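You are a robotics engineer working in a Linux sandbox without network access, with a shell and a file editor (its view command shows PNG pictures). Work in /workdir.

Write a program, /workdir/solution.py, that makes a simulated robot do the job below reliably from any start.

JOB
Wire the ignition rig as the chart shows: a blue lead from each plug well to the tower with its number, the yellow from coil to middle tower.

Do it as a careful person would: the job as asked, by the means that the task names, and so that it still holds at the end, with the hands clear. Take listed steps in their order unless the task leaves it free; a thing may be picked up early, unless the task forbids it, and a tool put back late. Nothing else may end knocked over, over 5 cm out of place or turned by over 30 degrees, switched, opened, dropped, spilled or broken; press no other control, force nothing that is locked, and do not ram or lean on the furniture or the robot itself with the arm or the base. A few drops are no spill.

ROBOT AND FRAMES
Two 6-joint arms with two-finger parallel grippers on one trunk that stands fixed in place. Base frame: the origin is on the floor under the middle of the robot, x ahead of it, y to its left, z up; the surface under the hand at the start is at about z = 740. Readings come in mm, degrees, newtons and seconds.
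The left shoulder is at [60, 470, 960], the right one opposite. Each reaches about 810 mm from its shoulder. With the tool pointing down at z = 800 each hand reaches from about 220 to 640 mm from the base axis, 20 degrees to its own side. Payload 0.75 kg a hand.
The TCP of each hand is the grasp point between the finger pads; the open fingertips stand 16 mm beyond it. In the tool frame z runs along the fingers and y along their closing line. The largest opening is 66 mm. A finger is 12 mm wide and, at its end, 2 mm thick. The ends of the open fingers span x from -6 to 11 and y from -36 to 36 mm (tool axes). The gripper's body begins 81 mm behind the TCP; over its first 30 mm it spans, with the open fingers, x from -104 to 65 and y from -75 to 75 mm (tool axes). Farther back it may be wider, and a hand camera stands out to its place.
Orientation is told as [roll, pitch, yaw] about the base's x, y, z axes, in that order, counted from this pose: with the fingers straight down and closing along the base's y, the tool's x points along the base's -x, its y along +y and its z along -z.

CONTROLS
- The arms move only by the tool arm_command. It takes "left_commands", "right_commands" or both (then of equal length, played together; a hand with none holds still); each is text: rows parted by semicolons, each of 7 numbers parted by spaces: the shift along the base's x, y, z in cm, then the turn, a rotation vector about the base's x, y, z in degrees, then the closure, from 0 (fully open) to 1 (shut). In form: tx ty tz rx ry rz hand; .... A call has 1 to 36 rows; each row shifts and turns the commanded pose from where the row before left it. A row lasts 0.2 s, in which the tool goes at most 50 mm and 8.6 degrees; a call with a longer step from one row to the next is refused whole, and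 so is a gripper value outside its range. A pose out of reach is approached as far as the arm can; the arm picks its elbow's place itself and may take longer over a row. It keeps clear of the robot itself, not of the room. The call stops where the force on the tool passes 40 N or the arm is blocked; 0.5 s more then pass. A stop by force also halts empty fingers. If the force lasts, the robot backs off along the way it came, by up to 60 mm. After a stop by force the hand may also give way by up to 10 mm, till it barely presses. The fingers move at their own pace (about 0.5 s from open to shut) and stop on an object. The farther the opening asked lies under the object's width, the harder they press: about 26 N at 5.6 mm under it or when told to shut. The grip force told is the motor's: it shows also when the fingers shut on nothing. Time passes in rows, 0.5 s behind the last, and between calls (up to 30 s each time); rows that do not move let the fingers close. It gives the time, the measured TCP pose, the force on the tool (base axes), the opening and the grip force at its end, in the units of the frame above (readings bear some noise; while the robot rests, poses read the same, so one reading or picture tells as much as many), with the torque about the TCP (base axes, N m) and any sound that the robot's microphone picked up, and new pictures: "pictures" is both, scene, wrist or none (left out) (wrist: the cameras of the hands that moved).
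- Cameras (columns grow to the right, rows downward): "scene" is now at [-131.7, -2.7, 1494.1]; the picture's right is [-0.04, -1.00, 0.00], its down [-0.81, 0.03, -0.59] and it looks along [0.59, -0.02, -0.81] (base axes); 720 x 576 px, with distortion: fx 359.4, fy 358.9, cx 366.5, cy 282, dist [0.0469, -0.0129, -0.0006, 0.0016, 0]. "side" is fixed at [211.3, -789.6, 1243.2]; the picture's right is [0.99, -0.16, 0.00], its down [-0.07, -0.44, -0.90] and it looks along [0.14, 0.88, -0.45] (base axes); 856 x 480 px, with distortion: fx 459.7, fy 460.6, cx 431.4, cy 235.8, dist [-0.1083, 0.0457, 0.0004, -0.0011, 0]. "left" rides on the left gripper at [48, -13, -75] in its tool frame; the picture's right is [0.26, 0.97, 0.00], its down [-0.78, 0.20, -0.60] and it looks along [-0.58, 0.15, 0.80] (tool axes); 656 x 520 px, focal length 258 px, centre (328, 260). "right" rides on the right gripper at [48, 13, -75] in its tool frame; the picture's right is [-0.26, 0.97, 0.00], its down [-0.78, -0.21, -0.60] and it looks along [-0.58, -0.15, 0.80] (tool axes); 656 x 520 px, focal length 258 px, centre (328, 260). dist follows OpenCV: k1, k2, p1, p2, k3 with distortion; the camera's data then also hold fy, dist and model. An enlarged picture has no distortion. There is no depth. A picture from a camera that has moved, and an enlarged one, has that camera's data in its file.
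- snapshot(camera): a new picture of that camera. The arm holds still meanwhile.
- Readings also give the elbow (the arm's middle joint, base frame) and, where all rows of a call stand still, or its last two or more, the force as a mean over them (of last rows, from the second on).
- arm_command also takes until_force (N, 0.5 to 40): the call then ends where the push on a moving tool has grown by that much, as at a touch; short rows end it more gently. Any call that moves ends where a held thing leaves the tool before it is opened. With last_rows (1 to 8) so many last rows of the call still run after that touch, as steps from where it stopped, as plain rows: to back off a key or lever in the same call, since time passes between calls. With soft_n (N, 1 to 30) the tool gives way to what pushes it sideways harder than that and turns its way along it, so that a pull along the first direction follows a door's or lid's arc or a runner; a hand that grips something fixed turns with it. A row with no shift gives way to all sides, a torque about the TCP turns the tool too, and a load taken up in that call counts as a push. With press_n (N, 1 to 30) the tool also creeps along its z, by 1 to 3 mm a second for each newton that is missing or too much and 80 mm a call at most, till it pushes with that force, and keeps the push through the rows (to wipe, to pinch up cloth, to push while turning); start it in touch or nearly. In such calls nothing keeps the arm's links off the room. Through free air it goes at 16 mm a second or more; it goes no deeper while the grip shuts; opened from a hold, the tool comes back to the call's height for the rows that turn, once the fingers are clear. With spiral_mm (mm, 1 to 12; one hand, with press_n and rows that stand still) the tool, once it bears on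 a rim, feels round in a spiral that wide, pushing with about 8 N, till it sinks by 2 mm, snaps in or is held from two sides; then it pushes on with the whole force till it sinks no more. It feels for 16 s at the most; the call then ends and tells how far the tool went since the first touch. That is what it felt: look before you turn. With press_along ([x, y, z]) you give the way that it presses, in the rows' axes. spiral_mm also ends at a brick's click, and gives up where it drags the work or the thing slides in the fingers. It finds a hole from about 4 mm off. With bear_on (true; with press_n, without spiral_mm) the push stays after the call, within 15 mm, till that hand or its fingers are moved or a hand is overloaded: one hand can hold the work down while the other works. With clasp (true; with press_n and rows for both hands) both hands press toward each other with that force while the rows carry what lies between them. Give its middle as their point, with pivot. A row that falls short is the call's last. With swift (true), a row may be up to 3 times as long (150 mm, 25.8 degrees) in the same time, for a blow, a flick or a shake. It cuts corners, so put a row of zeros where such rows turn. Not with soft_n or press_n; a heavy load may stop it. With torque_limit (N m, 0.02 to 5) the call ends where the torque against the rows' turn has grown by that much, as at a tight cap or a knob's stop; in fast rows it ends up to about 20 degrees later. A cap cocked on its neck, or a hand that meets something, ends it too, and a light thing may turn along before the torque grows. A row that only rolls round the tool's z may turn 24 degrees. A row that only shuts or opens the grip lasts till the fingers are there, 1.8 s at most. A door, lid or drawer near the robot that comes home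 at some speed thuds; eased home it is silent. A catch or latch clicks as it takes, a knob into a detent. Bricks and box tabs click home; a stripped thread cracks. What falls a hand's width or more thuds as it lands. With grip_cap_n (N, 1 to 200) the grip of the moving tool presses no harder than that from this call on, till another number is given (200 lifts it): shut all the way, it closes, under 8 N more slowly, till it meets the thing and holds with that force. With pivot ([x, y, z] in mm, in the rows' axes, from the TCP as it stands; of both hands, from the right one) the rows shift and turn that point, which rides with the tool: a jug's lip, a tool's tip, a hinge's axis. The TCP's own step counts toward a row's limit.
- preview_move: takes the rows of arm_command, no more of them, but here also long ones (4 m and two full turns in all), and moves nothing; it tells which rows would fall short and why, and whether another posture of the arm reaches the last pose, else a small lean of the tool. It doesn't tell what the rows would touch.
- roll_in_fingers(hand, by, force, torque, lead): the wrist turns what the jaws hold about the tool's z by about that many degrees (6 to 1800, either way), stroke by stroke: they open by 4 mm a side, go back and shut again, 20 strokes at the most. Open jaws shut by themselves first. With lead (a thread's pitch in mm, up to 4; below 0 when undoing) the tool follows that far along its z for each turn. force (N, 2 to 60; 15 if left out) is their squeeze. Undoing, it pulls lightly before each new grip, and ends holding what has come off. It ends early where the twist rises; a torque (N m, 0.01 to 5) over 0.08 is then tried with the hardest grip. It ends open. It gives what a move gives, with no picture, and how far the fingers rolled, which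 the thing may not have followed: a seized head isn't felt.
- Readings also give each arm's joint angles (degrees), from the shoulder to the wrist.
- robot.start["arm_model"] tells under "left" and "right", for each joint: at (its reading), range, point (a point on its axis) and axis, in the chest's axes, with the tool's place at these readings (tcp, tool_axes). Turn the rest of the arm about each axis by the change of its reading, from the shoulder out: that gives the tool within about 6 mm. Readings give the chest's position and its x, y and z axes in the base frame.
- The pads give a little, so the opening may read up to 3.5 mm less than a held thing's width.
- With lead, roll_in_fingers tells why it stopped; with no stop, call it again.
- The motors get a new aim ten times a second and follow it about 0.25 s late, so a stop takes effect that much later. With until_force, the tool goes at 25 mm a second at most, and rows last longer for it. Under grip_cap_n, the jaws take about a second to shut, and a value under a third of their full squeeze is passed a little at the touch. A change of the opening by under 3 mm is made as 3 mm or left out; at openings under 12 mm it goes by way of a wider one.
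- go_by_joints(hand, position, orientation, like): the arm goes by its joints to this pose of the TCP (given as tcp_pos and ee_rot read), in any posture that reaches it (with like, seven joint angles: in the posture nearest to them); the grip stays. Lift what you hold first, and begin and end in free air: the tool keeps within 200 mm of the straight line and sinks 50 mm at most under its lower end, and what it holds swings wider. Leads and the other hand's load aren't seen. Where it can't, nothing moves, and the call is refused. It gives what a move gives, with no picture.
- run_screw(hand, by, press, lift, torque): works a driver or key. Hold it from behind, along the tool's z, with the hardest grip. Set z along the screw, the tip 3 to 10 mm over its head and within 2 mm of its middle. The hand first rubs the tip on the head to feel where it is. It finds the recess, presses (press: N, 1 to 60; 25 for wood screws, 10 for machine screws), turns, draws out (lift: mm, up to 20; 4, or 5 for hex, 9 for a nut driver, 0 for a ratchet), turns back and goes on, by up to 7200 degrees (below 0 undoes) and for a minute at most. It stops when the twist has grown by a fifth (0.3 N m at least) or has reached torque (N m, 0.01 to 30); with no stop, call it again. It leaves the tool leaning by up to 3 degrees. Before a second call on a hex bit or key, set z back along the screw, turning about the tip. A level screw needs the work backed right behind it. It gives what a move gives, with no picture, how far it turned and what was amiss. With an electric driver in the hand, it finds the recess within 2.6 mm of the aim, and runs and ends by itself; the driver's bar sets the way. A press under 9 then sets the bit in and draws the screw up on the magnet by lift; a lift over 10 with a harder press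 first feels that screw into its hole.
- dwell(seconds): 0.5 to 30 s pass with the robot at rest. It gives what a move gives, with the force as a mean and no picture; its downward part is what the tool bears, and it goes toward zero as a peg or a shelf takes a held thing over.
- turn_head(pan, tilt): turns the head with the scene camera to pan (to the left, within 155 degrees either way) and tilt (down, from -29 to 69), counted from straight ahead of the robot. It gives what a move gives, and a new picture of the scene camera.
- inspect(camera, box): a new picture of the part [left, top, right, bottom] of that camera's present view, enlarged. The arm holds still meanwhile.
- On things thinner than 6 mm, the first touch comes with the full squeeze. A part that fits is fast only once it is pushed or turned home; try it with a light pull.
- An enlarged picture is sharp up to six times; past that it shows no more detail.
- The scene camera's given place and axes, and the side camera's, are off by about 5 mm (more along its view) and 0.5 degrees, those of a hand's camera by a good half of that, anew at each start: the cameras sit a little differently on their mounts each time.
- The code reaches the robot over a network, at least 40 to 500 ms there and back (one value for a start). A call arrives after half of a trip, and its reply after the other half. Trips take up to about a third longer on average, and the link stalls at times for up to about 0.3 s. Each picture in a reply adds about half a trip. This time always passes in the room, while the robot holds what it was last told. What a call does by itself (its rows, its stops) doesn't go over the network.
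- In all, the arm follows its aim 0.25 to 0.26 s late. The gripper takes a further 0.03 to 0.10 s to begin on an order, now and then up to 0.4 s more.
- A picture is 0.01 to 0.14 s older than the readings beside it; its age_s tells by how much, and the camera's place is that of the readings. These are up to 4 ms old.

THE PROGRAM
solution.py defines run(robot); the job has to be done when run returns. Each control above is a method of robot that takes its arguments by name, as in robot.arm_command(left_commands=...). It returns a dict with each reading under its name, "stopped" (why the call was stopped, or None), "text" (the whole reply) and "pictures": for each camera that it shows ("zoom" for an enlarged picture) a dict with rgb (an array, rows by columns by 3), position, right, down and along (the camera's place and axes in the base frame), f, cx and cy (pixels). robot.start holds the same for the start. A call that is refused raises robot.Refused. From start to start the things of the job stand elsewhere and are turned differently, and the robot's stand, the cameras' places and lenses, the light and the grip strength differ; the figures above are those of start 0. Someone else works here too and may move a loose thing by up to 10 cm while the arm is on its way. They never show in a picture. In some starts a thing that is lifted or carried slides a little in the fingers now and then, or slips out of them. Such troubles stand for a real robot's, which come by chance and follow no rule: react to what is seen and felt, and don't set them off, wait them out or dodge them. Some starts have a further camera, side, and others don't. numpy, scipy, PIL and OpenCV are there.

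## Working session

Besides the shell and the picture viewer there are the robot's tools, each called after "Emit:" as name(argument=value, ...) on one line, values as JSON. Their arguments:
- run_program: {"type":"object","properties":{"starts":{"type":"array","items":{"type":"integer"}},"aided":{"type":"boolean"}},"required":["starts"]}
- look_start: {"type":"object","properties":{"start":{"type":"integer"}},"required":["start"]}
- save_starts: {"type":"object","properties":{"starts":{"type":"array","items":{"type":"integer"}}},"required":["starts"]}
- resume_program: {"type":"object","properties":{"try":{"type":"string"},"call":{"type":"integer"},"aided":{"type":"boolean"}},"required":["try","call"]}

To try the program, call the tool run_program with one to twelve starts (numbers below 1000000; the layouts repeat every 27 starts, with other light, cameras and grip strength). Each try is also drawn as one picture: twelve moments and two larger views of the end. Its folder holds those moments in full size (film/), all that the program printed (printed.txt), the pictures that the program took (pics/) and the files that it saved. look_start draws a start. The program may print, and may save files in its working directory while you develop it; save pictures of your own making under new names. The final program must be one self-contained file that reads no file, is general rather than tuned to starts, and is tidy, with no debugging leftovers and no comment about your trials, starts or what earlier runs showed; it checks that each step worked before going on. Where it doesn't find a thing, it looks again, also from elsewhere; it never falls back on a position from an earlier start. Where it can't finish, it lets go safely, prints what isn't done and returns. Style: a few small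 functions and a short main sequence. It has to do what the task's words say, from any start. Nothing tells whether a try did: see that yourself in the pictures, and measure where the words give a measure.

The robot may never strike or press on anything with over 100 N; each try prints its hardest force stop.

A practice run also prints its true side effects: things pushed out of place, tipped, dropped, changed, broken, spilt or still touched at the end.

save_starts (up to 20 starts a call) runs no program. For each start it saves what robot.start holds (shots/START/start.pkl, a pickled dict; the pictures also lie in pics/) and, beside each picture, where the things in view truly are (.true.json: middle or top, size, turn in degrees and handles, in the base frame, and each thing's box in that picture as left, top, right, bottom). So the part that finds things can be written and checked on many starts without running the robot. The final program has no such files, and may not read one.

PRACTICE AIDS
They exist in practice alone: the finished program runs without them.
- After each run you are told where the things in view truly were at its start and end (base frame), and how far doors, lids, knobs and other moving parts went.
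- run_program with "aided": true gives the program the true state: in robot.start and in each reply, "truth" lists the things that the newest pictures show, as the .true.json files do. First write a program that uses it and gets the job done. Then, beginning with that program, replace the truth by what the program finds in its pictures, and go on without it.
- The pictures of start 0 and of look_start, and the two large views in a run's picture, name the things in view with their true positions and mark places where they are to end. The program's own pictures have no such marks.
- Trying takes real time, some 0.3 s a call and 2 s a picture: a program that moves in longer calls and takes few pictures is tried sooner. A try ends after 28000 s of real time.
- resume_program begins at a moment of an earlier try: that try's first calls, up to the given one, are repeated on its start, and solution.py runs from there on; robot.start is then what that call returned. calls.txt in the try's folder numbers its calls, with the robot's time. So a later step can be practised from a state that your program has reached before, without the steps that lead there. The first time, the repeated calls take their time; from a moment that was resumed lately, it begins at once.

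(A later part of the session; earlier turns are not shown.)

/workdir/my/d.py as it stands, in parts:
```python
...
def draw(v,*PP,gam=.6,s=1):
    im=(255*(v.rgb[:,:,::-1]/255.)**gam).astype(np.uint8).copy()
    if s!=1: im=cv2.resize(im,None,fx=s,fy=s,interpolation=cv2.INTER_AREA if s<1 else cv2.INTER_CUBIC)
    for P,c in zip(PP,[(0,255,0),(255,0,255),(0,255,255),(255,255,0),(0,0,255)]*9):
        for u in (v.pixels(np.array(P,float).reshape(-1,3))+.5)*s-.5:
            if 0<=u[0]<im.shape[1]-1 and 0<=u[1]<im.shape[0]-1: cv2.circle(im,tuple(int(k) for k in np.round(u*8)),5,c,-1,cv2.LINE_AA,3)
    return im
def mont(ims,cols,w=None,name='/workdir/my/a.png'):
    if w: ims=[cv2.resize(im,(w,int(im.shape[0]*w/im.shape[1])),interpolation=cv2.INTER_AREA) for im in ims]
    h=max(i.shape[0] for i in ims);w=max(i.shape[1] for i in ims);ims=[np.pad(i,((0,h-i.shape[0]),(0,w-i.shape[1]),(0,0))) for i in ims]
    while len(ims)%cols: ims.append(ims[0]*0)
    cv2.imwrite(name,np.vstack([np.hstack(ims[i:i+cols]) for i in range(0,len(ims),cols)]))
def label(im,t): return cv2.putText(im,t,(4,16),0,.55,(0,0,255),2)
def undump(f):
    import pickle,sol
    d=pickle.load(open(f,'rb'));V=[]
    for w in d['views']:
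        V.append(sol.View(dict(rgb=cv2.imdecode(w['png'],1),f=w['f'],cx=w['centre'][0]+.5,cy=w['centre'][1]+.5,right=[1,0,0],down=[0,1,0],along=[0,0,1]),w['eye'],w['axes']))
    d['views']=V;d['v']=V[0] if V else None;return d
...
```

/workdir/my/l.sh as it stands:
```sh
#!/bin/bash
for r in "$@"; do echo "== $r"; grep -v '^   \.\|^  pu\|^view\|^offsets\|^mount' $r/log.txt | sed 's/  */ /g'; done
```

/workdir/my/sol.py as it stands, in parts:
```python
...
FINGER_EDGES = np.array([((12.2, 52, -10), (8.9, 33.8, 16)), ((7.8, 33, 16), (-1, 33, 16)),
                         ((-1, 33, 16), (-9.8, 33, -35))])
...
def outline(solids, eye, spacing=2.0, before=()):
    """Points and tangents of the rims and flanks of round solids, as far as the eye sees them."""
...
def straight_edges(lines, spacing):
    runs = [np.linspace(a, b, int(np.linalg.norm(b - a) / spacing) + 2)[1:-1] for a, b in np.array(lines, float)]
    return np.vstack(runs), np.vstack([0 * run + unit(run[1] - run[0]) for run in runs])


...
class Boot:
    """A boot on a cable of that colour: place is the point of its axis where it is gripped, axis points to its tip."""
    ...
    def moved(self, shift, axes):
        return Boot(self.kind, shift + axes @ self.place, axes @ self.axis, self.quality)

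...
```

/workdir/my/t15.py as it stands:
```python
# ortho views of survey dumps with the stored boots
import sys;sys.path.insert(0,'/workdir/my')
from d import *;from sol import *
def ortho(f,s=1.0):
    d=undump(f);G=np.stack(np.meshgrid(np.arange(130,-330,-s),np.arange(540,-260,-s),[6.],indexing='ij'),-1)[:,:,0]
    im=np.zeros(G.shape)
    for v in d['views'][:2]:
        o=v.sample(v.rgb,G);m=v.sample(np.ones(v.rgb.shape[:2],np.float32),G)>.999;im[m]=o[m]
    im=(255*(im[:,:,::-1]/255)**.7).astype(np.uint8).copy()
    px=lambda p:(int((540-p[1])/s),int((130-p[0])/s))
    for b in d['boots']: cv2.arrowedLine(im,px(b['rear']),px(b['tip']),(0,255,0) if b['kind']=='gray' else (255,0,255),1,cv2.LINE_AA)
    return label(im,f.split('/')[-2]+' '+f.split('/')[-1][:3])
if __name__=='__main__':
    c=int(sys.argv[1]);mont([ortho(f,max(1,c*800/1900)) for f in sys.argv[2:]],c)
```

Emit:
run_program(starts=[2725,2708,2717,2721,2723,2724,2705,2714,2707,2706,2703,2711])

```text
start 2725: the program ran to its end; ended at 797 s after 717 calls; force stops 0; side effects: none; picture: runs/046_start2725/film.png
truly, at the start (base frame, mm): ignition lead middle [232.0, -7.0, 745.0]; plug boot middle [224.0, 248.0, 749.0], turned -174.0 degrees; tower boot middle [241.0, -257.0, 748.0], turned 1.0 degrees; ignition lead middle [283.0, 1.0, 745.0]; plug boot middle [277.0, 256.0, 749.0], turned -175.0 degrees; tower boot middle [289.0, -249.0, 748.0], turned 1.0 degrees; ignition lead middle [326.0, -29.0, 745.0]; plug boot middle [315.0, 226.0, 749.0], turned -174.0 degrees; tower boot middle [336.0, -278.0, 748.0], turned 2.0 degrees; ignition lead middle [412.0, -17.0, 745.0]; plug boot middle [440.0, 236.0, 749.0], turned 175.0 degrees; tower boot middle [383.0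, -265.0, 748.0], turned -7.0 degrees; coil lead middle [424.0, -111.0, 748.0]; tower boot middle [406.0, 57.0, 749.0], turned 6.0 degrees; tower boot middle [425.0, -281.0, 748.0], turned 180.0 degrees; flange nut middle [385.0, 380.0, 746.0], turned -90.0 degrees
truly, at the end (base frame, mm): ignition lead middle [358.0, -35.0, 808.0]; plug boot middle [486.0, 80.0, 802.0], turned -91.0 degrees; tower boot middle [480.0, -151.0, 844.0], turned -92.0 degrees; ignition lead middle [378.0, 59.0, 802.0]; plug boot middle [486.0, 220.0, 802.0], turned -80.0 degrees; tower boot middle [480.0, -99.0, 844.0], turned 97.0 degrees; ignition lead middle [352.0, -67.0, 774.0]; plug boot middle [486.0, 10.0, 802.0], turned 90.0 degrees; tower boot middle [480.0, -151.0, 792.0], turned -93.0 degrees; ignition lead middle [361.0, 27.0, 775.0]; plug boot middle [486.0, 150.0, 802.0], turned -89.0 degrees; tower boot middle [480.0, -99.0, 792.0], turned -93.0 degrees; coil lead middle [390.0, -185.0, 803.0]; tower boot middle [480.0, -245.0, 802.0], turned 93.0 degrees; tower boot middle [480.0, -125.0, 818.0], turned -92.0 degrees; flange nut middle [385.0, 430.0, 746.0], turned -90.0 degrees
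Setback: a boot sits badly in the fingers.
All five leads are plugged in.

start 2708: the program ran to its end; ended at 986 s after 598 calls; force stops 0; side effects: none; picture: runs/046_start2708/film.png
truly, at the start (base frame, mm): ignition lead middle [241.0, -19.0, 745.0]; plug boot middle [252.0, 236.0, 749.0], turned -179.0 degrees; tower boot middle [231.0, -268.0, 748.0], turned -3.0 degrees; ignition lead middle [297.0, -64.0, 745.0]; plug boot middle [293.0, 191.0, 749.0], turned -175.0 degrees; tower boot middle [301.0, -314.0, 748.0], turned 0.0 degrees; ignition lead middle [430.0, -26.0, 745.0]; plug boot middle [444.0, 229.0, 749.0], turned -179.0 degrees; tower boot middle [417.0, -275.0, 748.0], turned 179.0 degrees; ignition lead middle [381.0, -1.0, 745.0]; plug boot middle [394.0, 254.0, 749.0], turned -179.0 degrees; tower boot middle [370.0, -250.0, 748.0], turned -3.0 degrees; coil lead middle [439.0, -48.0, 748.0]; tower boot middle [405.0, 118.0, 749.0], turned 12.0 degrees; tower boot middle [452.0, -216.0, 748.0], turned -178.0 degrees; flange nut middle [385.0, 380.0, 746.0], turned -90.0 degrees
truly, at the end (base frame, mm): ignition lead middle [358.0, -36.0, 808.0]; plug boot middle [486.0, 80.0, 802.0], turned -91.0 degrees; tower boot middle [480.0, -151.0, 844.0], turned -93.0 degrees; ignition lead middle [378.0, 59.0, 802.0]; plug boot middle [486.0, 220.0, 802.0], turned -2.0 degrees; tower boot middle [480.0, -98.0, 844.0], turned -107.0 degrees; ignition lead middle [362.0, 28.0, 776.0]; plug boot middle [486.0, 150.0, 802.0], turned 90.0 degrees; tower boot middle [480.0, -99.0, 792.0], turned -97.0 degrees; ignition lead middle [352.0, -69.0, 773.0]; plug boot middle [486.0, 10.0, 802.0], turned -87.0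 degrees; tower boot middle [480.0, -151.0, 792.0], turned -93.0 degrees; coil lead middle [390.0, -185.0, 802.0]; tower boot middle [480.0, -245.0, 802.0], turned 93.0 degrees; tower boot middle [480.0, -125.0, 818.0], turned -97.0 degrees; flange nut middle [385.0, 430.0, 746.0], turned -90.0 degrees
All five leads are plugged in.

start 2717: the program ran to its end; ended at 784 s after 671 calls; force stops 0; side effects: none; picture: runs/046_start2717/film.png
truly, at the start (base frame, mm): ignition lead middle [242.0, -54.0, 745.0]; plug boot middle [227.0, 200.0, 749.0], turned -172.0 degrees; tower boot middle [253.0, -304.0, 748.0], turned 4.0 degrees; ignition lead middle [299.0, 90.0, 745.0]; plug boot middle [328.0, 343.0, 749.0], turned 177.0 degrees; tower boot middle [260.0, -157.0, 748.0], turned -9.0 degrees; ignition lead middle [279.0, 18.0, 747.0]; plug boot middle [231.0, 268.0, 749.0], turned 12.0 degrees; tower boot middle [316.0, -229.0, 748.0], turned -172.0 degrees; ignition lead middle [411.0, -37.0, 745.0]; plug boot middle [380.0, 216.0, 749.0], turned -169.0 degrees; tower boot middle [445.0, -284.0, 748.0], turned 7.0 degrees; coil lead middle [390.0, -90.0, 745.0]; tower boot middle [378.0, 79.0, 748.0], turned -175.0 degrees; tower boot middle [401.0, -259.0, 748.0], turned 2.0 degrees; flange nut middle [385.0, 380.0, 746.0], turned -90.0 degrees
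truly, at the end (base frame, mm): ignition lead middle [358.0, -35.0, 808.0]; plug boot middle [486.0, 80.0, 802.0], turned -90.0 degrees; tower boot middle [480.0, -151.0, 844.0], turned -93.0 degrees; ignition lead middle [378.0, 59.0, 802.0]; plug boot middle [486.0, 220.0, 802.0], turned -88.0 degrees; tower boot middle [480.0, -99.0, 844.0], turned 94.0 degrees; ignition lead middle [352.0, -69.0, 774.0]; plug boot middle [486.0, 10.0, 802.0], turned -90.0 degrees; tower boot middle [480.0, -151.0, 792.0], turned -90.0 degrees; ignition lead middle [361.0, 27.0, 775.0]; plug boot middle [486.0, 150.0, 802.0], turned -88.0 degrees; tower boot middle [480.0, -99.0, 792.0], turned -96.0 degrees; coil lead middle [390.0, -186.0, 802.0]; tower boot middle [480.0, -245.0, 802.0], turned 90.0 degrees; tower boot middle [480.0, -125.0, 818.0], turned -97.0 degrees; flange nut middle [385.0, 430.0, 746.0], turned -90.0 degrees
All five leads are plugged in.

start 2721: the program ran to its end; ended at 1802 s after 1393 calls; force stops 3, the hardest at 52 N; side effects: none; picture: runs/046_start2721/film.png
truly, at the start (base frame, mm): ignition lead middle [249.0, -27.0, 745.0]; plug boot middle [240.0, 228.0, 749.0], turned -174.0 degrees; tower boot middle [258.0, -277.0, 748.0], turned 1.0 degrees; ignition lead middle [294.0, -83.0, 745.0]; plug boot middle [290.0, 172.0, 749.0], turned -176.0 degrees; tower boot middle [297.0, -332.0, 748.0], turned 0.0 degrees; ignition lead middle [336.0, -120.0, 745.0]; plug boot middle [336.0, 135.0, 749.0], turned -176.0 degrees; tower boot middle [336.0, -370.0, 748.0], turned -1.0 degrees; ignition lead middle [437.0, -138.0, 748.0]; plug boot middle [484.0, 111.0, 749.0], turned 173.0 degrees; tower boot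 middle [421.0, -386.0, 748.0], turned 0.0 degrees; coil lead middle [430.0, -144.0, 750.0]; tower boot middle [452.0, 24.0, 748.0], turned 176.0 degrees; tower boot middle [399.0, -311.0, 749.0], turned -15.0 degrees; flange nut middle [385.0, 280.0, 746.0], turned -90.0 degrees
truly, at the end (base frame, mm): ignition lead middle [249.0, -27.0, 745.0]; plug boot middle [240.0, 228.0, 749.0], turned -178.0 degrees; tower boot middle [258.0, -277.0, 749.0], turned 2.0 degrees; ignition lead middle [284.0, -66.0, 748.0]; plug boot middle [287.0, 188.0, 749.0], turned 175.0 degrees; tower boot middle [316.0, -313.0, 749.0], turned 8.0 degrees; ignition lead middle [338.0, -101.0, 759.0]; plug boot middle [339.0, 138.0, 749.0], turned -17.0 degrees; tower boot middle [480.0, -251.0, 792.0], turned 112.0 degrees; ignition lead middle [364.0, -73.0, 769.0]; plug boot middle [486.0, 50.0, 802.0], turned -83.0 degrees; tower boot middle [480.0, -199.0, 791.0], turned 94.0 degrees; coil lead middle [423.0, -228.0, 747.0]; tower boot middle [453.0, -62.0, 749.0], turned 168.0 degrees; tower boot middle [416.0, -397.0, 750.0], turned -3.0 degrees; camshaft middle [351.0, 529.0, 774.0], turned -90.0 degrees
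Setback: the fingers hold a boot by its top only.
Setback: a boot sits badly in the fingers.
Setback: a boot sits badly in the fingers.
Setback: a boot sits badly in the fingers.
Setback: the fingers hold a boot by its top only.
Setback: a boot sits badly in the fingers.
Setback: a boot sits badly in the fingers.
Setback: a boot sits badly in the fingers.
Setback: a boot sits badly in the fingers.
Setback: a boot sits badly in the fingers.
Setback: a boot sits badly in the fingers.
Setback: a boot sits badly in the fingers.
Setback: a boot sits badly in the fingers.
Setback: a boot sits badly in the fingers.
Setback: a boot sits badly in the fingers.
Setback: a boot sits badly in the fingers.
Setback: a boot sits badly in the fingers.
Setback: a boot sits badly in the fingers.
Setback: a boot sits badly in the fingers.
Setback: a boot sits badly in the fingers.
Setback: a boot sits badly in the fingers.
Setback: a boot sits badly in the fingers.
Setback: a boot sits badly in the fingers.
Setback: the fingers have missed a boot.
Setback: the fingers hold a boot by its top only.
Setback: a boot sits badly in the fingers.
Setback: a boot sits badly in the fingers.
Setback: a boot sits badly in the fingers.
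Setback: a boot sits badly in the fingers.
Not plugged: well 1, well 3, well 4, tower 1, tower 3, tower middle, coil

start 2723: the program ran to its end; ended at 809 s after 675 calls; force stops 0; side effects: none; picture: runs/046_start2723/film.png
truly, at the start (base frame, mm): ignition lead middle [253.0, -38.0, 745.0]; plug boot middle [249.0, 217.0, 749.0], turned -175.0 degrees; tower boot middle [257.0, -288.0, 748.0], turned 0.0 degrees; ignition lead middle [291.0, -5.0, 745.0]; plug boot middle [291.0, 250.0, 749.0], turned -176.0 degrees; tower boot middle [291.0, -254.0, 748.0], turned -1.0 degrees; ignition lead middle [330.0, -34.0, 745.0]; plug boot middle [332.0, 221.0, 749.0], turned -177.0 degrees; tower boot middle [327.0, -284.0, 748.0], turned -1.0 degrees; ignition lead middle [396.0, -60.0, 745.0]; plug boot middle [385.0, 195.0, 749.0], turned -176.0 degrees; tower boot middle [409.0, -309.0, 748.0], turned 5.0 degrees; coil lead middle [435.0, 38.0, 745.0]; tower boot middle [451.0, 206.0, 748.0], turned -6.0 degrees; tower boot middle [430.0, -132.0, 748.0], turned -180.0 degrees; flange nut middle [385.0, 380.0, 746.0], turned -90.0 degrees
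truly, at the end (base frame, mm): ignition lead middle [358.0, -36.0, 808.0]; plug boot middle [486.0, 80.0, 802.0], turned -89.0 degrees; tower boot middle [480.0, -151.0, 844.0], turned -94.0 degrees; ignition lead middle [378.0, 59.0, 802.0]; plug boot middle [486.0, 220.0, 802.0], turned -87.0 degrees; tower boot middle [480.0, -99.0, 844.0], turned -94.0 degrees; ignition lead middle [352.0, -73.0, 775.0]; plug boot middle [486.0, 10.0, 802.0], turned -87.0 degrees; tower boot middle [480.0, -152.0, 792.0], turned 90.0 degrees; ignition lead middle [362.0, 26.0, 775.0]; plug boot middle [486.0, 150.0, 802.0], turned -88.0 degrees; tower boot middle [480.0, -99.0, 792.0], turned -97.0 degrees; coil lead middle [389.0, -184.0, 802.0]; tower boot middle [480.0, -125.0, 818.0], turned -90.0 degrees; tower boot middle [480.0, -245.0, 802.0], turned -90.0 degrees; flange nut middle [385.0, 430.0, 746.0], turned -90.0 degrees
Setback: a boot sits badly in the fingers.
All five leads are plugged in.

start 2724: the program ran to its end; ended at 754 s after 651 calls; force stops 0; side effects: none; picture: runs/046_start2724/film.png
truly, at the start (base frame, mm): ignition lead middle [249.0, -12.0, 745.0]; plug boot middle [244.0, 243.0, 749.0], turned -175.0 degrees; tower boot middle [254.0, -261.0, 748.0], turned 1.0 degrees; ignition lead middle [289.0, -59.0, 745.0]; plug boot middle [281.0, 196.0, 749.0], turned -174.0 degrees; tower boot middle [297.0, -308.0, 748.0], turned 1.0 degrees; ignition lead middle [327.0, 28.0, 745.0]; plug boot middle [316.0, 283.0, 749.0], turned -174.0 degrees; tower boot middle [338.0, -221.0, 748.0], turned 2.0 degrees; ignition lead middle [398.0, -62.0, 745.0]; plug boot middle [367.0, 192.0, 749.0], turned -169.0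 degrees; tower boot middle [428.0, -309.0, 748.0], turned 6.0 degrees; coil lead middle [456.0, 22.0, 745.0]; tower boot middle [459.0, 192.0, 748.0], turned -1.0 degrees; tower boot middle [453.0, -147.0, 748.0], turned 179.0 degrees; flange nut middle [385.0, 380.0, 746.0], turned -90.0 degrees
truly, at the end (base frame, mm): ignition lead middle [358.0, -35.0, 808.0]; plug boot middle [486.0, 80.0, 802.0], turned -91.0 degrees; tower boot middle [480.0, -151.0, 844.0], turned -92.0 degrees; ignition lead middle [378.0, 60.0, 801.0]; plug boot middle [486.0, 220.0, 802.0], turned -84.0 degrees; tower boot middle [480.0, -98.0, 844.0], turned -99.0 degrees; ignition lead middle [353.0, -68.0, 774.0]; plug boot middle [486.0, 10.0, 802.0], turned 87.0 degrees; tower boot middle [480.0, -151.0, 792.0], turned 119.0 degrees; ignition lead middle [362.0, 27.0, 775.0]; plug boot middle [486.0, 150.0, 802.0], turned -88.0 degrees; tower boot middle [480.0, -99.0, 792.0], turned -101.0 degrees; coil lead middle [390.0, -186.0, 802.0]; tower boot middle [480.0, -245.0, 802.0], turned 92.0 degrees; tower boot middle [480.0, -125.0, 818.0], turned -116.0 degrees; flange nut middle [385.0, 430.0, 746.0], turned -90.0 degrees
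All five leads are plugged in.

start 2705: the program ran to its end; ended at 952 s after 684 calls; force stops 0; side effects: none; picture: runs/046_start2705/film.png
truly, at the start (base frame, mm): ignition lead middle [227.0, -3.0, 745.0]; plug boot middle [227.0, 252.0, 749.0], turned -176.0 degrees; tower boot middle [227.0, -253.0, 748.0], turned -1.0 degrees; ignition lead middle [290.0, 11.0, 745.0]; plug boot middle [297.0, 266.0, 749.0], turned -178.0 degrees; tower boot middle [283.0, -238.0, 748.0], turned -2.0 degrees; ignition lead middle [336.0, -20.0, 745.0]; plug boot middle [336.0, 235.0, 749.0], turned -175.0 degrees; tower boot middle [336.0, -270.0, 748.0], turned 178.0 degrees; ignition lead middle [427.0, 35.0, 745.0]; plug boot middle [463.0, 284.0, 749.0], turned -178.0 degrees; tower boot middle [351.0, -202.0, 748.0], turned -18.0 degrees; coil lead middle [440.0, 35.0, 751.0]; tower boot middle [374.0, 190.0, 749.0], turned 26.0 degrees; tower boot middle [481.0, -129.0, 748.0], turned -168.0 degrees; flange nut middle [385.0, 380.0, 746.0], turned -90.0 degrees
truly, at the end (base frame, mm): ignition lead middle [358.0, -35.0, 808.0]; plug boot middle [486.0, 80.0, 802.0], turned -91.0 degrees; tower boot middle [480.0, -151.0, 844.0], turned -93.0 degrees; ignition lead middle [378.0, 59.0, 802.0]; plug boot middle [486.0, 220.0, 802.0], turned -82.0 degrees; tower boot middle [480.0, -99.0, 844.0], turned -147.0 degrees; ignition lead middle [352.0, -68.0, 773.0]; plug boot middle [486.0, 10.0, 802.0], turned -73.0 degrees; tower boot middle [480.0, -151.0, 792.0], turned -94.0 degrees; ignition lead middle [362.0, 26.0, 776.0]; plug boot middle [486.0, 150.0, 802.0], turned 91.0 degrees; tower boot middle [480.0, -99.0,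 792.0], turned 92.0 degrees; coil lead middle [389.0, -186.0, 809.0]; tower boot middle [480.0, -245.0, 802.0], turned -90.0 degrees; tower boot middle [480.0, -125.0, 818.0], turned 88.0 degrees; flange nut middle [385.0, 430.0, 746.0], turned -90.0 degrees
All five leads are plugged in.

start 2714: the program ran to its end; ended at 892 s after 665 calls; force stops 0; side effects: none; picture: runs/046_start2714/film.png
truly, at the start (base frame, mm): ignition lead middle [227.0, -53.0, 745.0]; plug boot middle [227.0, 202.0, 749.0], turned -176.0 degrees; tower boot middle [227.0, -302.0, 748.0], turned -1.0 degrees; ignition lead middle [286.0, 28.0, 745.0]; plug boot middle [290.0, 283.0, 749.0], turned -177.0 degrees; tower boot middle [282.0, -221.0, 748.0], turned -1.0 degrees; ignition lead middle [358.0, -85.0, 747.0]; plug boot middle [307.0, 165.0, 749.0], turned 7.0 degrees; tower boot middle [431.0, -323.0, 748.0], turned -158.0 degrees; ignition lead middle [380.0, 35.0, 745.0]; plug boot middle [393.0, 289.0, 749.0], turned -178.0 degrees; tower boot middle [343.0, -211.0, 748.0], turned -9.0 degrees; coil lead middle [432.0, 21.0, 745.0]; tower boot middle [442.0, 191.0, 748.0], turned -3.0 degrees; tower boot middle [427.0, -148.0, 748.0], turned 179.0 degrees; flange nut middle [385.0, 380.0, 746.0], turned -90.0 degrees
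truly, at the end (base frame, mm): ignition lead middle [358.0, -35.0, 809.0]; plug boot middle [486.0, 80.0, 802.0], turned -92.0 degrees; tower boot middle [480.0, -151.0, 844.0], turned -92.0 degrees; ignition lead middle [378.0, 59.0, 803.0]; plug boot middle [486.0, 220.0, 802.0], turned 94.0 degrees; tower boot middle [480.0, -98.0, 844.0], turned -166.0 degrees; ignition lead middle [361.0, 27.0, 775.0]; plug boot middle [486.0, 150.0, 802.0], turned -89.0 degrees; tower boot middle [480.0, -99.0, 792.0], turned -91.0 degrees; ignition lead middle [352.0, -69.0, 775.0]; plug boot middle [486.0, 10.0, 802.0], turned -82.0 degrees; tower boot middle [480.0, -151.0, 792.0], turned 133.0 degrees; coil lead middle [390.0, -185.0, 802.0]; tower boot middle [480.0, -245.0, 802.0], turned 90.0 degrees; tower boot middle [480.0, -125.0, 818.0], turned -92.0 degrees; flange nut middle [385.0, 430.0, 746.0], turned -90.0 degrees
All five leads are plugged in.

start 2707: the program ran to its end; ended at 720 s after 586 calls; force stops 0; side effects: none; picture: runs/046_start2707/film.png
truly, at the start (base frame, mm): ignition lead middle [253.0, 71.0, 745.0]; plug boot middle [264.0, 325.0, 749.0], turned -179.0 degrees; tower boot middle [243.0, -179.0, 748.0], turned -3.0 degrees; ignition lead middle [288.0, -26.0, 745.0]; plug boot middle [281.0, 229.0, 749.0], turned -175.0 degrees; tower boot middle [294.0, -275.0, 748.0], turned 1.0 degrees; ignition lead middle [337.0, -25.0, 745.0]; plug boot middle [329.0, 230.0, 749.0], turned -176.0 degrees; tower boot middle [345.0, -274.0, 748.0], turned -179.0 degrees; ignition lead middle [398.0, -24.0, 749.0]; plug boot middle [371.0, 229.0, 750.0], turned 1.0 degrees; tower boot middle [446.0, -269.0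, 749.0], turned -165.0 degrees; coil lead middle [425.0, 2.0, 745.0]; tower boot middle [471.0, 165.0, 749.0], turned 164.0 degrees; tower boot middle [365.0, -156.0, 749.0], turned -21.0 degrees; flange nut middle [385.0, 380.0, 746.0], turned -90.0 degrees
truly, at the end (base frame, mm): ignition lead middle [358.0, -35.0, 809.0]; plug boot middle [486.0, 80.0, 802.0], turned -92.0 degrees; tower boot middle [480.0, -151.0, 844.0], turned -94.0 degrees; ignition lead middle [378.0, 59.0, 803.0]; plug boot middle [486.0, 220.0, 802.0], turned -77.0 degrees; tower boot middle [480.0, -99.0, 844.0], turned 110.0 degrees; ignition lead middle [352.0, -69.0, 776.0]; plug boot middle [486.0, 10.0, 802.0], turned -75.0 degrees; tower boot middle [480.0, -151.0, 792.0], turned -168.0 degrees; ignition lead middle [361.0, 26.0, 775.0]; plug boot middle [486.0, 150.0, 802.0], turned -90.0 degrees; tower boot middle [480.0, -99.0, 792.0], turned -90.0 degrees; coil lead middle [390.0, -186.0, 802.0]; tower boot middle [480.0, -245.0, 802.0], turned 91.0 degrees; tower boot middle [480.0, -125.0, 818.0], turned -160.0 degrees; flange nut middle [385.0, 430.0, 746.0], turned -90.0 degrees
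All five leads are plugged in.

start 2706: the program ran to its end; ended at 805 s after 660 calls; force stops 0; side effects: none; picture: runs/046_start2706/film.png
truly, at the start (base frame, mm): ignition lead middle [251.0, -33.0, 745.0]; plug boot middle [250.0, 222.0, 749.0], turned -176.0 degrees; tower boot middle [251.0, -283.0, 748.0], turned -1.0 degrees; ignition lead middle [298.0, 6.0, 745.0]; plug boot middle [297.0, 261.0, 749.0], turned -176.0 degrees; tower boot middle [299.0, -244.0, 748.0], turned 0.0 degrees; ignition lead middle [342.0, -36.0, 745.0]; plug boot middle [342.0, 219.0, 749.0], turned -176.0 degrees; tower boot middle [343.0, -285.0, 748.0], turned -1.0 degrees; ignition lead middle [412.0, 0.0, 747.0]; plug boot middle [474.0, 247.0, 749.0], turned 162.0 degrees; tower boot middle [384.0, -247.0, 748.0], turned -2.0 degrees; coil lead middle [408.0, 70.0, 745.0]; tower boot middle [363.0, 232.0, 748.0], turned 12.0 degrees; tower boot middle [476.0, -85.0, 748.0], turned -153.0 degrees
truly, at the end (base frame, mm): ignition lead middle [358.0, -35.0, 809.0]; plug boot middle [486.0, 80.0, 802.0], turned -92.0 degrees; tower boot middle [480.0, -151.0, 844.0], turned -93.0 degrees; ignition lead middle [378.0, 60.0, 803.0]; plug boot middle [486.0, 220.0, 802.0], turned 70.0 degrees; tower boot middle [480.0, -98.0, 844.0], turned -100.0 degrees; ignition lead middle [352.0, -69.0, 776.0]; plug boot middle [486.0, 10.0, 802.0], turned -86.0 degrees; tower boot middle [480.0, -151.0, 792.0], turned -80.0 degrees; ignition lead middle [362.0, 26.0, 780.0]; plug boot middle [486.0, 150.0, 802.0], turned 90.0 degrees; tower boot middle [480.0, -99.0, 792.0], turned 89.0 degrees; coil lead middle [390.0, -186.0, 802.0];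 tower boot middle [480.0, -245.0, 802.0], turned 90.0 degrees; tower boot middle [480.0, -125.0, 818.0], turned -92.0 degrees; flange nut middle [385.0, 430.0, 746.0], turned -90.0 degrees
Setback: a boot sits badly in the fingers.
All five leads are plugged in.

start 2703: the program ran to its end; ended at 878 s after 755 calls; force stops 0; side effects: none; picture: runs/046_start2703/film.png
truly, at the start (base frame, mm): ignition lead middle [234.0, -16.0, 745.0]; plug boot middle [232.0, 239.0, 749.0], turned -176.0 degrees; tower boot middle [236.0, -265.0, 748.0], turned 0.0 degrees; ignition lead middle [290.0, 10.0, 745.0]; plug boot middle [288.0, 265.0, 749.0], turned -176.0 degrees; tower boot middle [291.0, -239.0, 748.0], turned 0.0 degrees; ignition lead middle [336.0, -2.0, 745.0]; plug boot middle [337.0, 253.0, 749.0], turned -176.0 degrees; tower boot middle [335.0, -251.0, 748.0], turned -1.0 degrees; ignition lead middle [386.0, -31.0, 745.0]; plug boot middle [387.0, 224.0, 749.0], turned -177.0 degrees; tower boot middle [384.0, -280.0, 748.0], turned -1.0 degrees; coil lead middle [460.0, -93.0, 745.0]; tower boot middle [454.0, 76.0, 748.0], turned 2.0 degrees; tower boot middle [466.0, -263.0, 748.0], turned -178.0 degrees; flange nut middle [385.0, 380.0, 746.0], turned -90.0 degrees
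truly, at the end (base frame, mm): ignition lead middle [358.0, -35.0, 808.0]; plug boot middle [486.0, 80.0, 802.0], turned -92.0 degrees; tower boot middle [480.0, -151.0, 844.0], turned -92.0 degrees; ignition lead middle [379.0, 60.0, 802.0]; plug boot middle [486.0, 220.0, 802.0], turned 89.0 degrees; tower boot middle [480.0, -99.0, 844.0], turned -93.0 degrees; ignition lead middle [353.0, -69.0, 775.0]; plug boot middle [486.0, 10.0, 802.0], turned 89.0 degrees; tower boot middle [480.0, -151.0, 792.0], turned 88.0 degrees; ignition lead middle [362.0, 27.0, 774.0]; plug boot middle [486.0, 150.0, 802.0], turned 88.0 degrees; tower boot middle [480.0, -99.0, 792.0], turned -121.0 degrees; coil lead middle [390.0, -185.0, 802.0]; tower boot middle [480.0, -245.0, 802.0], turned 90.0 degrees; tower boot middle [480.0, -125.0, 818.0], turned -93.0 degrees; flange nut middle [385.0, 430.0, 746.0], turned -90.0 degrees
Setback: a boot sits badly in the fingers.
Setback: a boot sits badly in the fingers.
All five leads are plugged in.

start 2711: the program ran to its end; ended at 709 s after 563 calls; force stops 0; side effects: none; picture: runs/046_start2711/film.png
truly, at the start (base frame, mm): ignition lead middle [260.0, 69.0, 745.0]; plug boot middle [250.0, 324.0, 749.0], turned -174.0 degrees; tower boot middle [268.0, -180.0, 748.0], turned 1.0 degrees; ignition lead middle [290.0, -34.0, 745.0]; plug boot middle [296.0, 221.0, 749.0], turned -178.0 degrees; tower boot middle [284.0, -283.0, 748.0], turned -2.0 degrees; ignition lead middle [331.0, -23.0, 745.0]; plug boot middle [331.0, 232.0, 749.0], turned -176.0 degrees; tower boot middle [331.0, -273.0, 748.0], turned -1.0 degrees; ignition lead middle [378.0, 8.0, 745.0]; plug boot middle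 [373.0, 263.0, 749.0], turned -175.0 degrees; tower boot middle [383.0, -242.0, 748.0], turned 1.0 degrees; coil lead middle [436.0, 67.0, 745.0]; tower boot middle [440.0, 236.0, 748.0], turned -1.0 degrees; tower boot middle [432.0, -103.0, 748.0], turned 179.0 degrees; flange nut middle [385.0, 380.0, 746.0], turned -90.0 degrees
truly, at the end (base frame, mm): ignition lead middle [358.0, -36.0, 808.0]; plug boot middle [486.0, 80.0, 802.0], turned -88.0 degrees; tower boot middle [480.0, -151.0, 844.0], turned -149.0 degrees; ignition lead middle [379.0, 59.0, 802.0]; plug boot middle [486.0, 220.0, 802.0], turned 86.0 degrees; tower boot middle [480.0, -99.0, 844.0], turned 100.0 degrees; ignition lead middle [352.0, -69.0, 774.0]; plug boot middle [486.0, 10.0, 802.0], turned 81.0 degrees; tower boot middle [480.0, -151.0, 792.0], turned -98.0 degrees; ignition lead middle [362.0, 27.0, 775.0]; plug boot middle [486.0, 150.0, 802.0], turned 80.0 degrees; tower boot middle [480.0, -99.0, 792.0], turned 124.0 degrees; coil lead middle [390.0, -186.0, 803.0]; tower boot middle [480.0, -245.0, 802.0], turned 93.0 degrees; tower boot middle [480.0, -125.0, 818.0], turned -94.0 degrees; flange nut middle [385.0, 430.0, 746.0], turned -90.0 degrees
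All five leads are plugged in.
```

```bash
cd /workdir; cp -r src src_046; my/l.sh runs/046_start2721 | grep -v '^laden\|^short\|^doubts\|^cross\|^check' | cut -c1-175 | head -64; python3 my/t15.py 2 $(ls runs/046_start2721/*survey.pkl | sed -n '4p;5p;6p;8p')
```

```text
== runs/046_start2721
head [ 480.1 -234.7 740.5] [0. 0. 0.2] 0.44
survey 11 2 bg(-71,-157)-88 bb(-252,442)90 bg(-234,-47)-87 yg(-91,-82)-104 bb(-202,387)88 yg(-40,243)81 bb(-157,349)87 bg(-155,-141)-89 bg(-195,-103)-89
covers 1.00 True
lane [-220. -65. 0.]
take 12 left gray [-48.3 241.3 8.5] off [-7.9 -2. 0.3] yaw 85 pitch -1 q 0.33 [0.48, -0.15, -0.86]
held [ 4.3 3.8 20.9] 10.60
TROUBLE the fingers hold a boot by its top only
survey 13 2 bg(-84,-100)-50 yg(-145,-56)-71 bg(-234,-47)-87 bb(-252,442)90 yg(-216,263)98 bb(-137,331)62 bg(-155,-141)-89 bb(-202,386)90 bg(-195,-103)-89 bb(-157,349)88
covers 1.00 True
lane [-50. 5. 0.]
take 15 left gray [-225.4 267.1 9.2] off [-9.2 3.1 0.7] yaw 95 pitch 0 q 0.42 [-0.06, 0.39, -0.92]
held [ 6.3 1.5 16.2] 10.60
take 16 right gray [-150. -53.4 13.3] off [-4.9 2.8 4.9] yaw -70 pitch -5 q 0.39 [0.1, -0.27, -0.96]
held [ 3.2 -1.2 12.6] 11.90
survey 17 2 bg(-147,-139)-81 yg(-46,0)-91 bg(-131,-52)-104 bg(-234,-47)-87 yg(-39,329)85 bb(-252,442)90 bb(-157,350)86 bb(-12,420)82 bb(-201,386)91 bg(-195,-103)-89
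covers 0.00 False
tug right (array([ -78., -165., 0.]), -90)
take 18 right gray [-49.5 2.3 10.9] off [-3.4 2.3 2.7] yaw -93 pitch 4 q 0.34 [0.43, 0.01, -0.91]
held [ 2.3 0.3 11.7] 10.60
survey 19 2 bg(-149,-139)-82 yg(-74,-169)-90 yg(-39,157)72 bb(-252,442)90 bg(-132,-63)-106 bg(-234,-47)-87 bb(-157,350)86 bb(-201,386)90 bg(-195,-103)-89
covers 0.00 False
survey 20 4 bg(-149,-139)-82 yg(-39,157)72 yg(-74,-169)-89 bg(-132,-63)-107 bb(-252,442)90 bg(-234,-47)-87 bb(-157,350)87 bg(-195,-103)-89 bb(-202,387)90
tug right (array([-205., -186., 0.]), -90)
take 21 right gray [-135. -61.3 10.6] off [-2.9 1.8 2.3] yaw -112 pitch 3 q 0.39 [-0.08, -0.27, -0.96]
held [2.2 1. 9.7] 10.60
survey 22 2 bb(-80,278)63 yg(-39,157)72 bg(-149,-139)-82 yg(-74,-169)-89 bb(-252,442)90 bg(-194,-103)-88 bg(-234,-47)-88 bb(-157,350)86 bb(-201,387)91 bg(-220,-187)-95
take 25 left black [-85.3 280.6 11.4] off [-5. 2.2 3. ] yaw 64 pitch 1 q 0.46 [0.14, 0.29, -0.95]
held [ 3.7 2.2 15.3] 11.90
take 26 right gray [-222.4 -184.8 10.4] off [-2.2 3.1 2.1] yaw -94 pitch -1 q 0.40 [-0.04, -0.32, -0.95]
held [3.8 0.3 9.6] 10.60
sight 27 tower 2 held [ 3.7 -0.7 9.5] tilt 20 dtip [-0.1 -0.7 -0.1] 0.35 socket [ 0.2 -0. -0. ] 0.21 gap 15.50
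SNAP 14 [14.6 0. -0.1] [15.6 -0.3 -0.3]
sight 28 well 2 held [-3.8 -1.6 8.9] tilt 23 dtip [-6.6 -1.1 -4.1] 0.16 socket [ 0.6 -0.8 1.4] 0.12 gap 17.20
TROUBLE a boot sits badly in the fingers
survey 29 2 yg(-39,157)72 yg(-74,-169)-90 bg(-149,-139)-83 bb(-252,442)90 bg(-234,-47)-88 bb(-123,399)75 bg(-194,-103)-88 bb(-201,387)91 bb(-158,350)85
take 30 left black [-130.4 403.3 11.1] off [-6.5 3.3 2.8] yaw 77 pitch -0 q 0.45 [0.08, 0.3, -0.95]
held [ 5.3 -0.6 15.6] 12.20
sight 31 well 2 held [-3.5 0. 9.1] tilt 26 dtip [-7.2 -1.2 -2.7] 0.16 socket [ 0.2 -1.1 1.9] 0.13 gap 17.50
TROUBLE a boot sits badly in the fingers
survey 32 2 yg(-39,157)72 bg(-150,-142)-84 yg(-74,-169)-89 bg(-234,-47)-87 bb(-252,442)90 bg(-194,-103)-89 bb(-170,395)80 bb(-158,345)79 bb(-201,387)90
take 33 left black [-177.8 400.3 11. ] off [-7.3 4.5 2.4] yaw 81 pitch 0 q 0.45 [0.06, 0.32, -0.95]
held [ 5. 3. 15.4] 12.50
sight 34 well 2 held [ 5.4 3.2 14.6] tilt 16 dtip [-0.6 3.3 -4.2] 0.32 socket [ 1.2 -0.8 0.5] 0.15 gap 17.50
sight 35 well 2 held [ 4.7 3.5 15.8] tilt 15 dtip [-1. 0. 0.5] 0.41 socket [ 0.9 -0.6 0.9] 0.16 gap 17.50
SNAP 17 [27. -1.1 -1.4] [27.7 -1. -1.3]
survey 36 2 yg(-39,157)72 bg(-149,-145)-85 yg(-74,-169)-89 bg(-234,-47)-87 bg(-194,-103)-88 bb(-252,442)90 bb(-157,342)77 bb(-203,387)90
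take 37 left black [-164.3 345.8 11. ] off [-6.5 3.8 2.4] yaw 79 pitch 0 q 0.46 [0.07, 0.31, -0.95]
held [ 3.2 0.3 16. ] 12.90
take 38 right gray [-153.1 -143.9 9.8] off [-3.2 2.1 1.6] yaw -84 pitch 1 q 0.41 [0.03, -0.35, -0.94]
held [ 2. -2.2 11.1] 10.60
sight 39 tower 4 held [ 2.5 -0.6 10.5] tilt 20 dtip [ 0.6 -0.6 -0.3] 0.36 socket [ 0.2 -0.2 0.3] 0.28 gap 15.50
SNAP 17 [15. -0.1 -0.6] [16.1 -0.3 -1.2]
sight 40 well 4 held [-12.3 0.3 13.9] tilt 33 dtip [-10.6 -2.9 7.5] 0.14 socket [ 0.7 -4.2 -0.4] 0.12 gap 17.80
TROUBLE a boot sits badly in the fingers
EVENT 573.1 {'heard': 'thud'}
survey 41 2 yg(-39,157)72 yg(-74,-169)-89 bg(-234,-47)-87 bb(-252,442)90 bg(-194,-103)-88 bb(-189,345)85 bb(-204,387)87
take 42 left black [-196. 350.3 11.5] off [-6.6 4.8 3. ] yaw 88 pitch -2 q 0.42 [0.01, 0.34, -0.94]
held [ 6.8 3.6 19.7] 13.20
TROUBLE the fingers hold a boot by its top only
survey 43 2 yg(-39,157)72 bg(-170,-92)-82 yg(-74,-169)-89 bg(-234,-47)-87 bb(-154,356)75 bb(-252,442)90 bb(-197,397)87
take 44 left black [-160.6 360.5 11.6] off [-6.4 4. 3.1] yaw 78 pitch 0 q 0.45 [0.08, 0.3, -0.95]
held [ 4.8 2.3 14.8] 12.50
sight 45 well 4 held [-9.4 -0.2 11.4] tilt 32 dtip [-9.8 -1.1 5.6] 0.12 socket [ 0.3 -3.8 -0.1] 0.11 gap 17.20
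```

View /workdir/my/a.png

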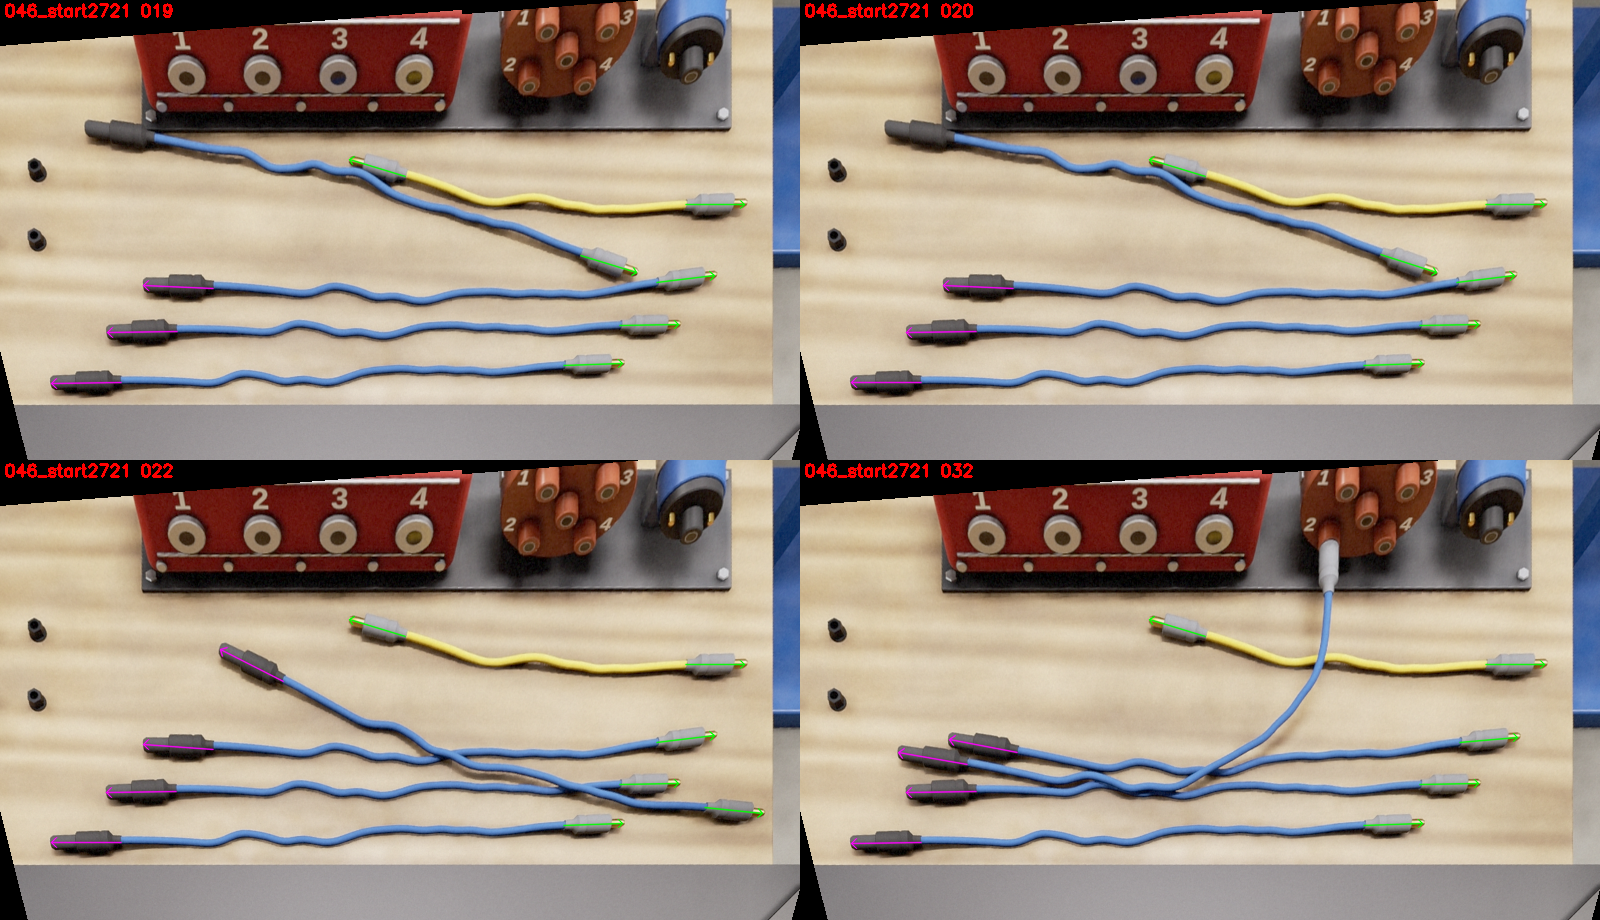

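```bash
cd /workdir; grep '^mount\|^offsets' runs/046_start2721/log.txt | sed 's/  */ /g' | sed -n '1p;7p;8p;14p'; grep -H '^mount' runs/0[34][2367]_*/log.txt | sed 's/[][]/ /g; s/  */ /g' | awk '{n++; printf "%s %s %s %s %s %s\n", $1,(n%2?"L":"R"),$2,$3,$4,$5}' > /tmp/m.txt; python3 - <<'E'
import numpy as np
L=[l.split() for l in open('/tmp/m.txt')]
for s in 'LR':
    A=np.array([l[2:] for l in L if l[1]==s],float);N=[l[0] for l in L if l[1]==s]
    print(s,len(A),np.median(A,0),A.std(0).round(2),A.min(0),A.max(0))
    for i in np.argsort(A[:,3])[:5]: print('  ',N[i][5:19],A[i])
E
cat > /tmp/v.py <<'E'
import sys;sys.path.insert(0,'/workdir/my')
from d import *;from sol import *
ims=[]
for f in sys.argv[1:]:
    d=undump(f);v=d['v'];h=d['h'];tcp,ax=d['pose'];B=Boot(h['kind'],h['place'],h['axis']).moved(tcp,ax)
    E=FINGER_EDGES-(0,33-d['gap']/2,0);P=straight_edges(np.vstack([E,E*[1,-1,1]]),2)[0]
    ims.append(label(draw(v,outline([B.solid],v.eye,3)[0],tcp+P@ax.T),f[5:]))
mont(ims,3,620)
E
python3 /tmp/v.py runs/046_start2721/0{31,35}_sight.pkl $(grep -m1 '^sight.*well 2' runs/046_start2711/log.txt | awk '{printf "runs/046_start2711/%03d_sight.pkl",$2}')
```

```text
mount [1.9 3.6 1.5] 0.33 play 1.06
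offsets [ 2. -0.3 0.9 -4.4 -1.3 2.1 15.9 13. -9.2 -0.1 -0. 0. 0.4 0.3 0.1 0.1 -0.1 0.2 -0. 0. ] cost 27.4
mount [ 0.2 -0.5 0.6] 0.36 play 1.02
offsets [-0.1 -0.2 0.2 0.8 0.1 0.8 12.8 11.5 -2.7 0. -0. -0.1 0. -0.1 -0.1 -0.1 -0. 0.1 -0.1 0.2] cost 9.6
L 53 [1.5  0.1  0.6  0.37] [2.21 1.52 2.65 0.04] [-2.3  -2.9  -6.6   0.29] [6.8  3.6  5.9  0.48]
   033_start123/l [ 2.7  -1.2  -0.3   0.29]
   037_start138/l [ 0.4  -1.2   0.6   0.29]
   043_start148/l [-1.7 -1.2  2.4  0.3]
   032_start20/lo [ 2.1  -0.3   2.6   0.31]
   032_start24/lo [ 0.2  -1.2  -1.9   0.32]
R 53 [-0.6 -1.6  0.2  0.4] [2.17 1.55 2.92 0.04] [-6.3  -4.1  -5.8   0.31] [4.6  1.9  5.4  0.49]
   033_start136/l [-0.2  -2.2   1.5   0.31]
   043_start244/l [-0.3   1.6  -3.2   0.33]
   037_start153/l [ 1.8   0.6  -3.3   0.34]
   032_start21/lo [-1.7   1.7   1.4   0.35]
   046_start2723/ [ 0.4  -0.6   5.4   0.35]
```

View /workdir/my/a.png

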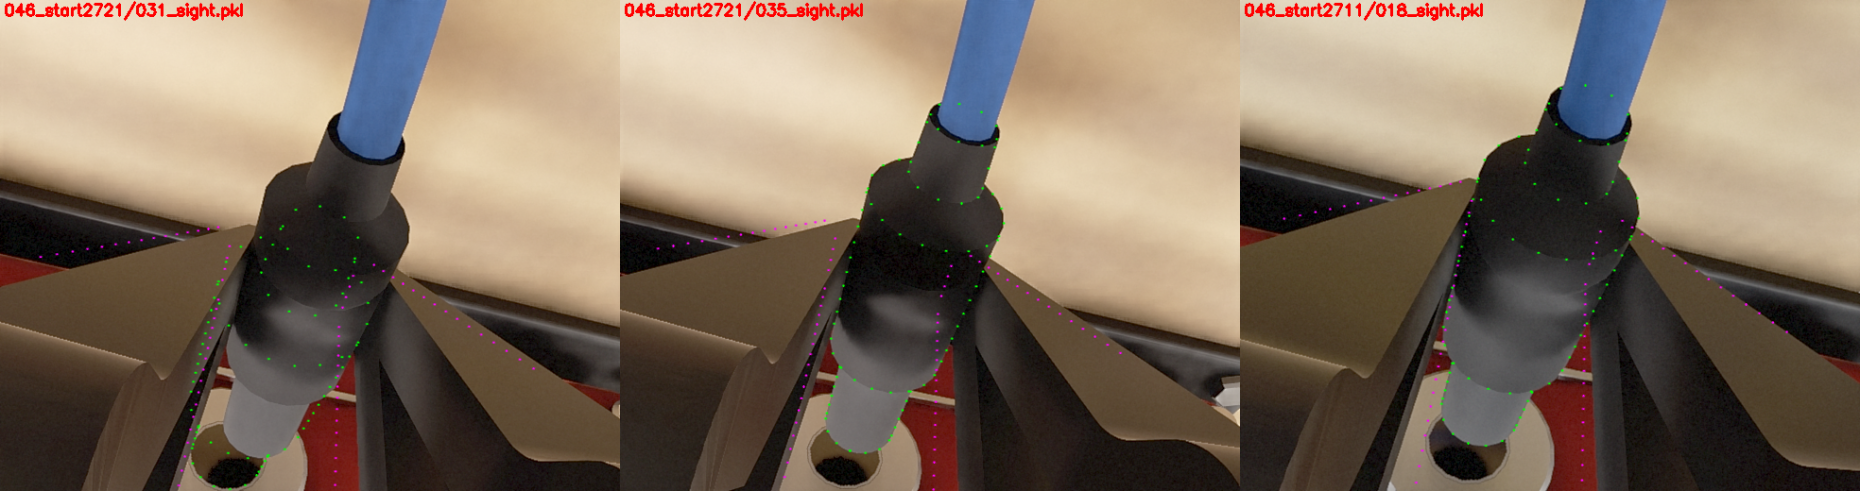

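```bash
cd /workdir; ls runs/046_start2721/pics | head -24 | tr '\n' ' '; sed -n 1,10p runs/046_start2721/calls.txt | tr '\n' ';'; cat runs/046_start2721/pics/$(ls runs/046_start2721/pics | grep 'zoom.*json' | sed -n 2p) | tr -d ' \n' | cut -c1-700
```

```text
000_left.json 000_left.png 000_right.json 000_right.png 000_scene.json 000_scene.png 000_side.json 000_side.png 002_scene.json 002_scene.png 003_zoom.json 003_zoom.png 008_zoom.json 008_zoom.png 010_left.json 010_left.png 013_left.json 013_left.png 015_left.json 015_left.png 018_left.json 018_left.png 020_left.json 020_left.png 1 2.4 s arm_command;2 2.5 s snapshot;3 2.8 s inspect;4 6.7 s arm_command;5 7.7 s arm_command;6 8.7 s arm_command;7 8.8 s inspect;8 10.5 s arm_command;9 10.6 s snapshot;10 13.6 s arm_command;{"position":[269.4,1.8,1037.2],"right":[-0.256,0.9656,0.045],"down":[0.8292,0.1953,0.5238],"along":[0.497,0.1714,-0.8507],"f":408.1,"cx":355.7,"cy":243.4,"age_s":0.034}
```

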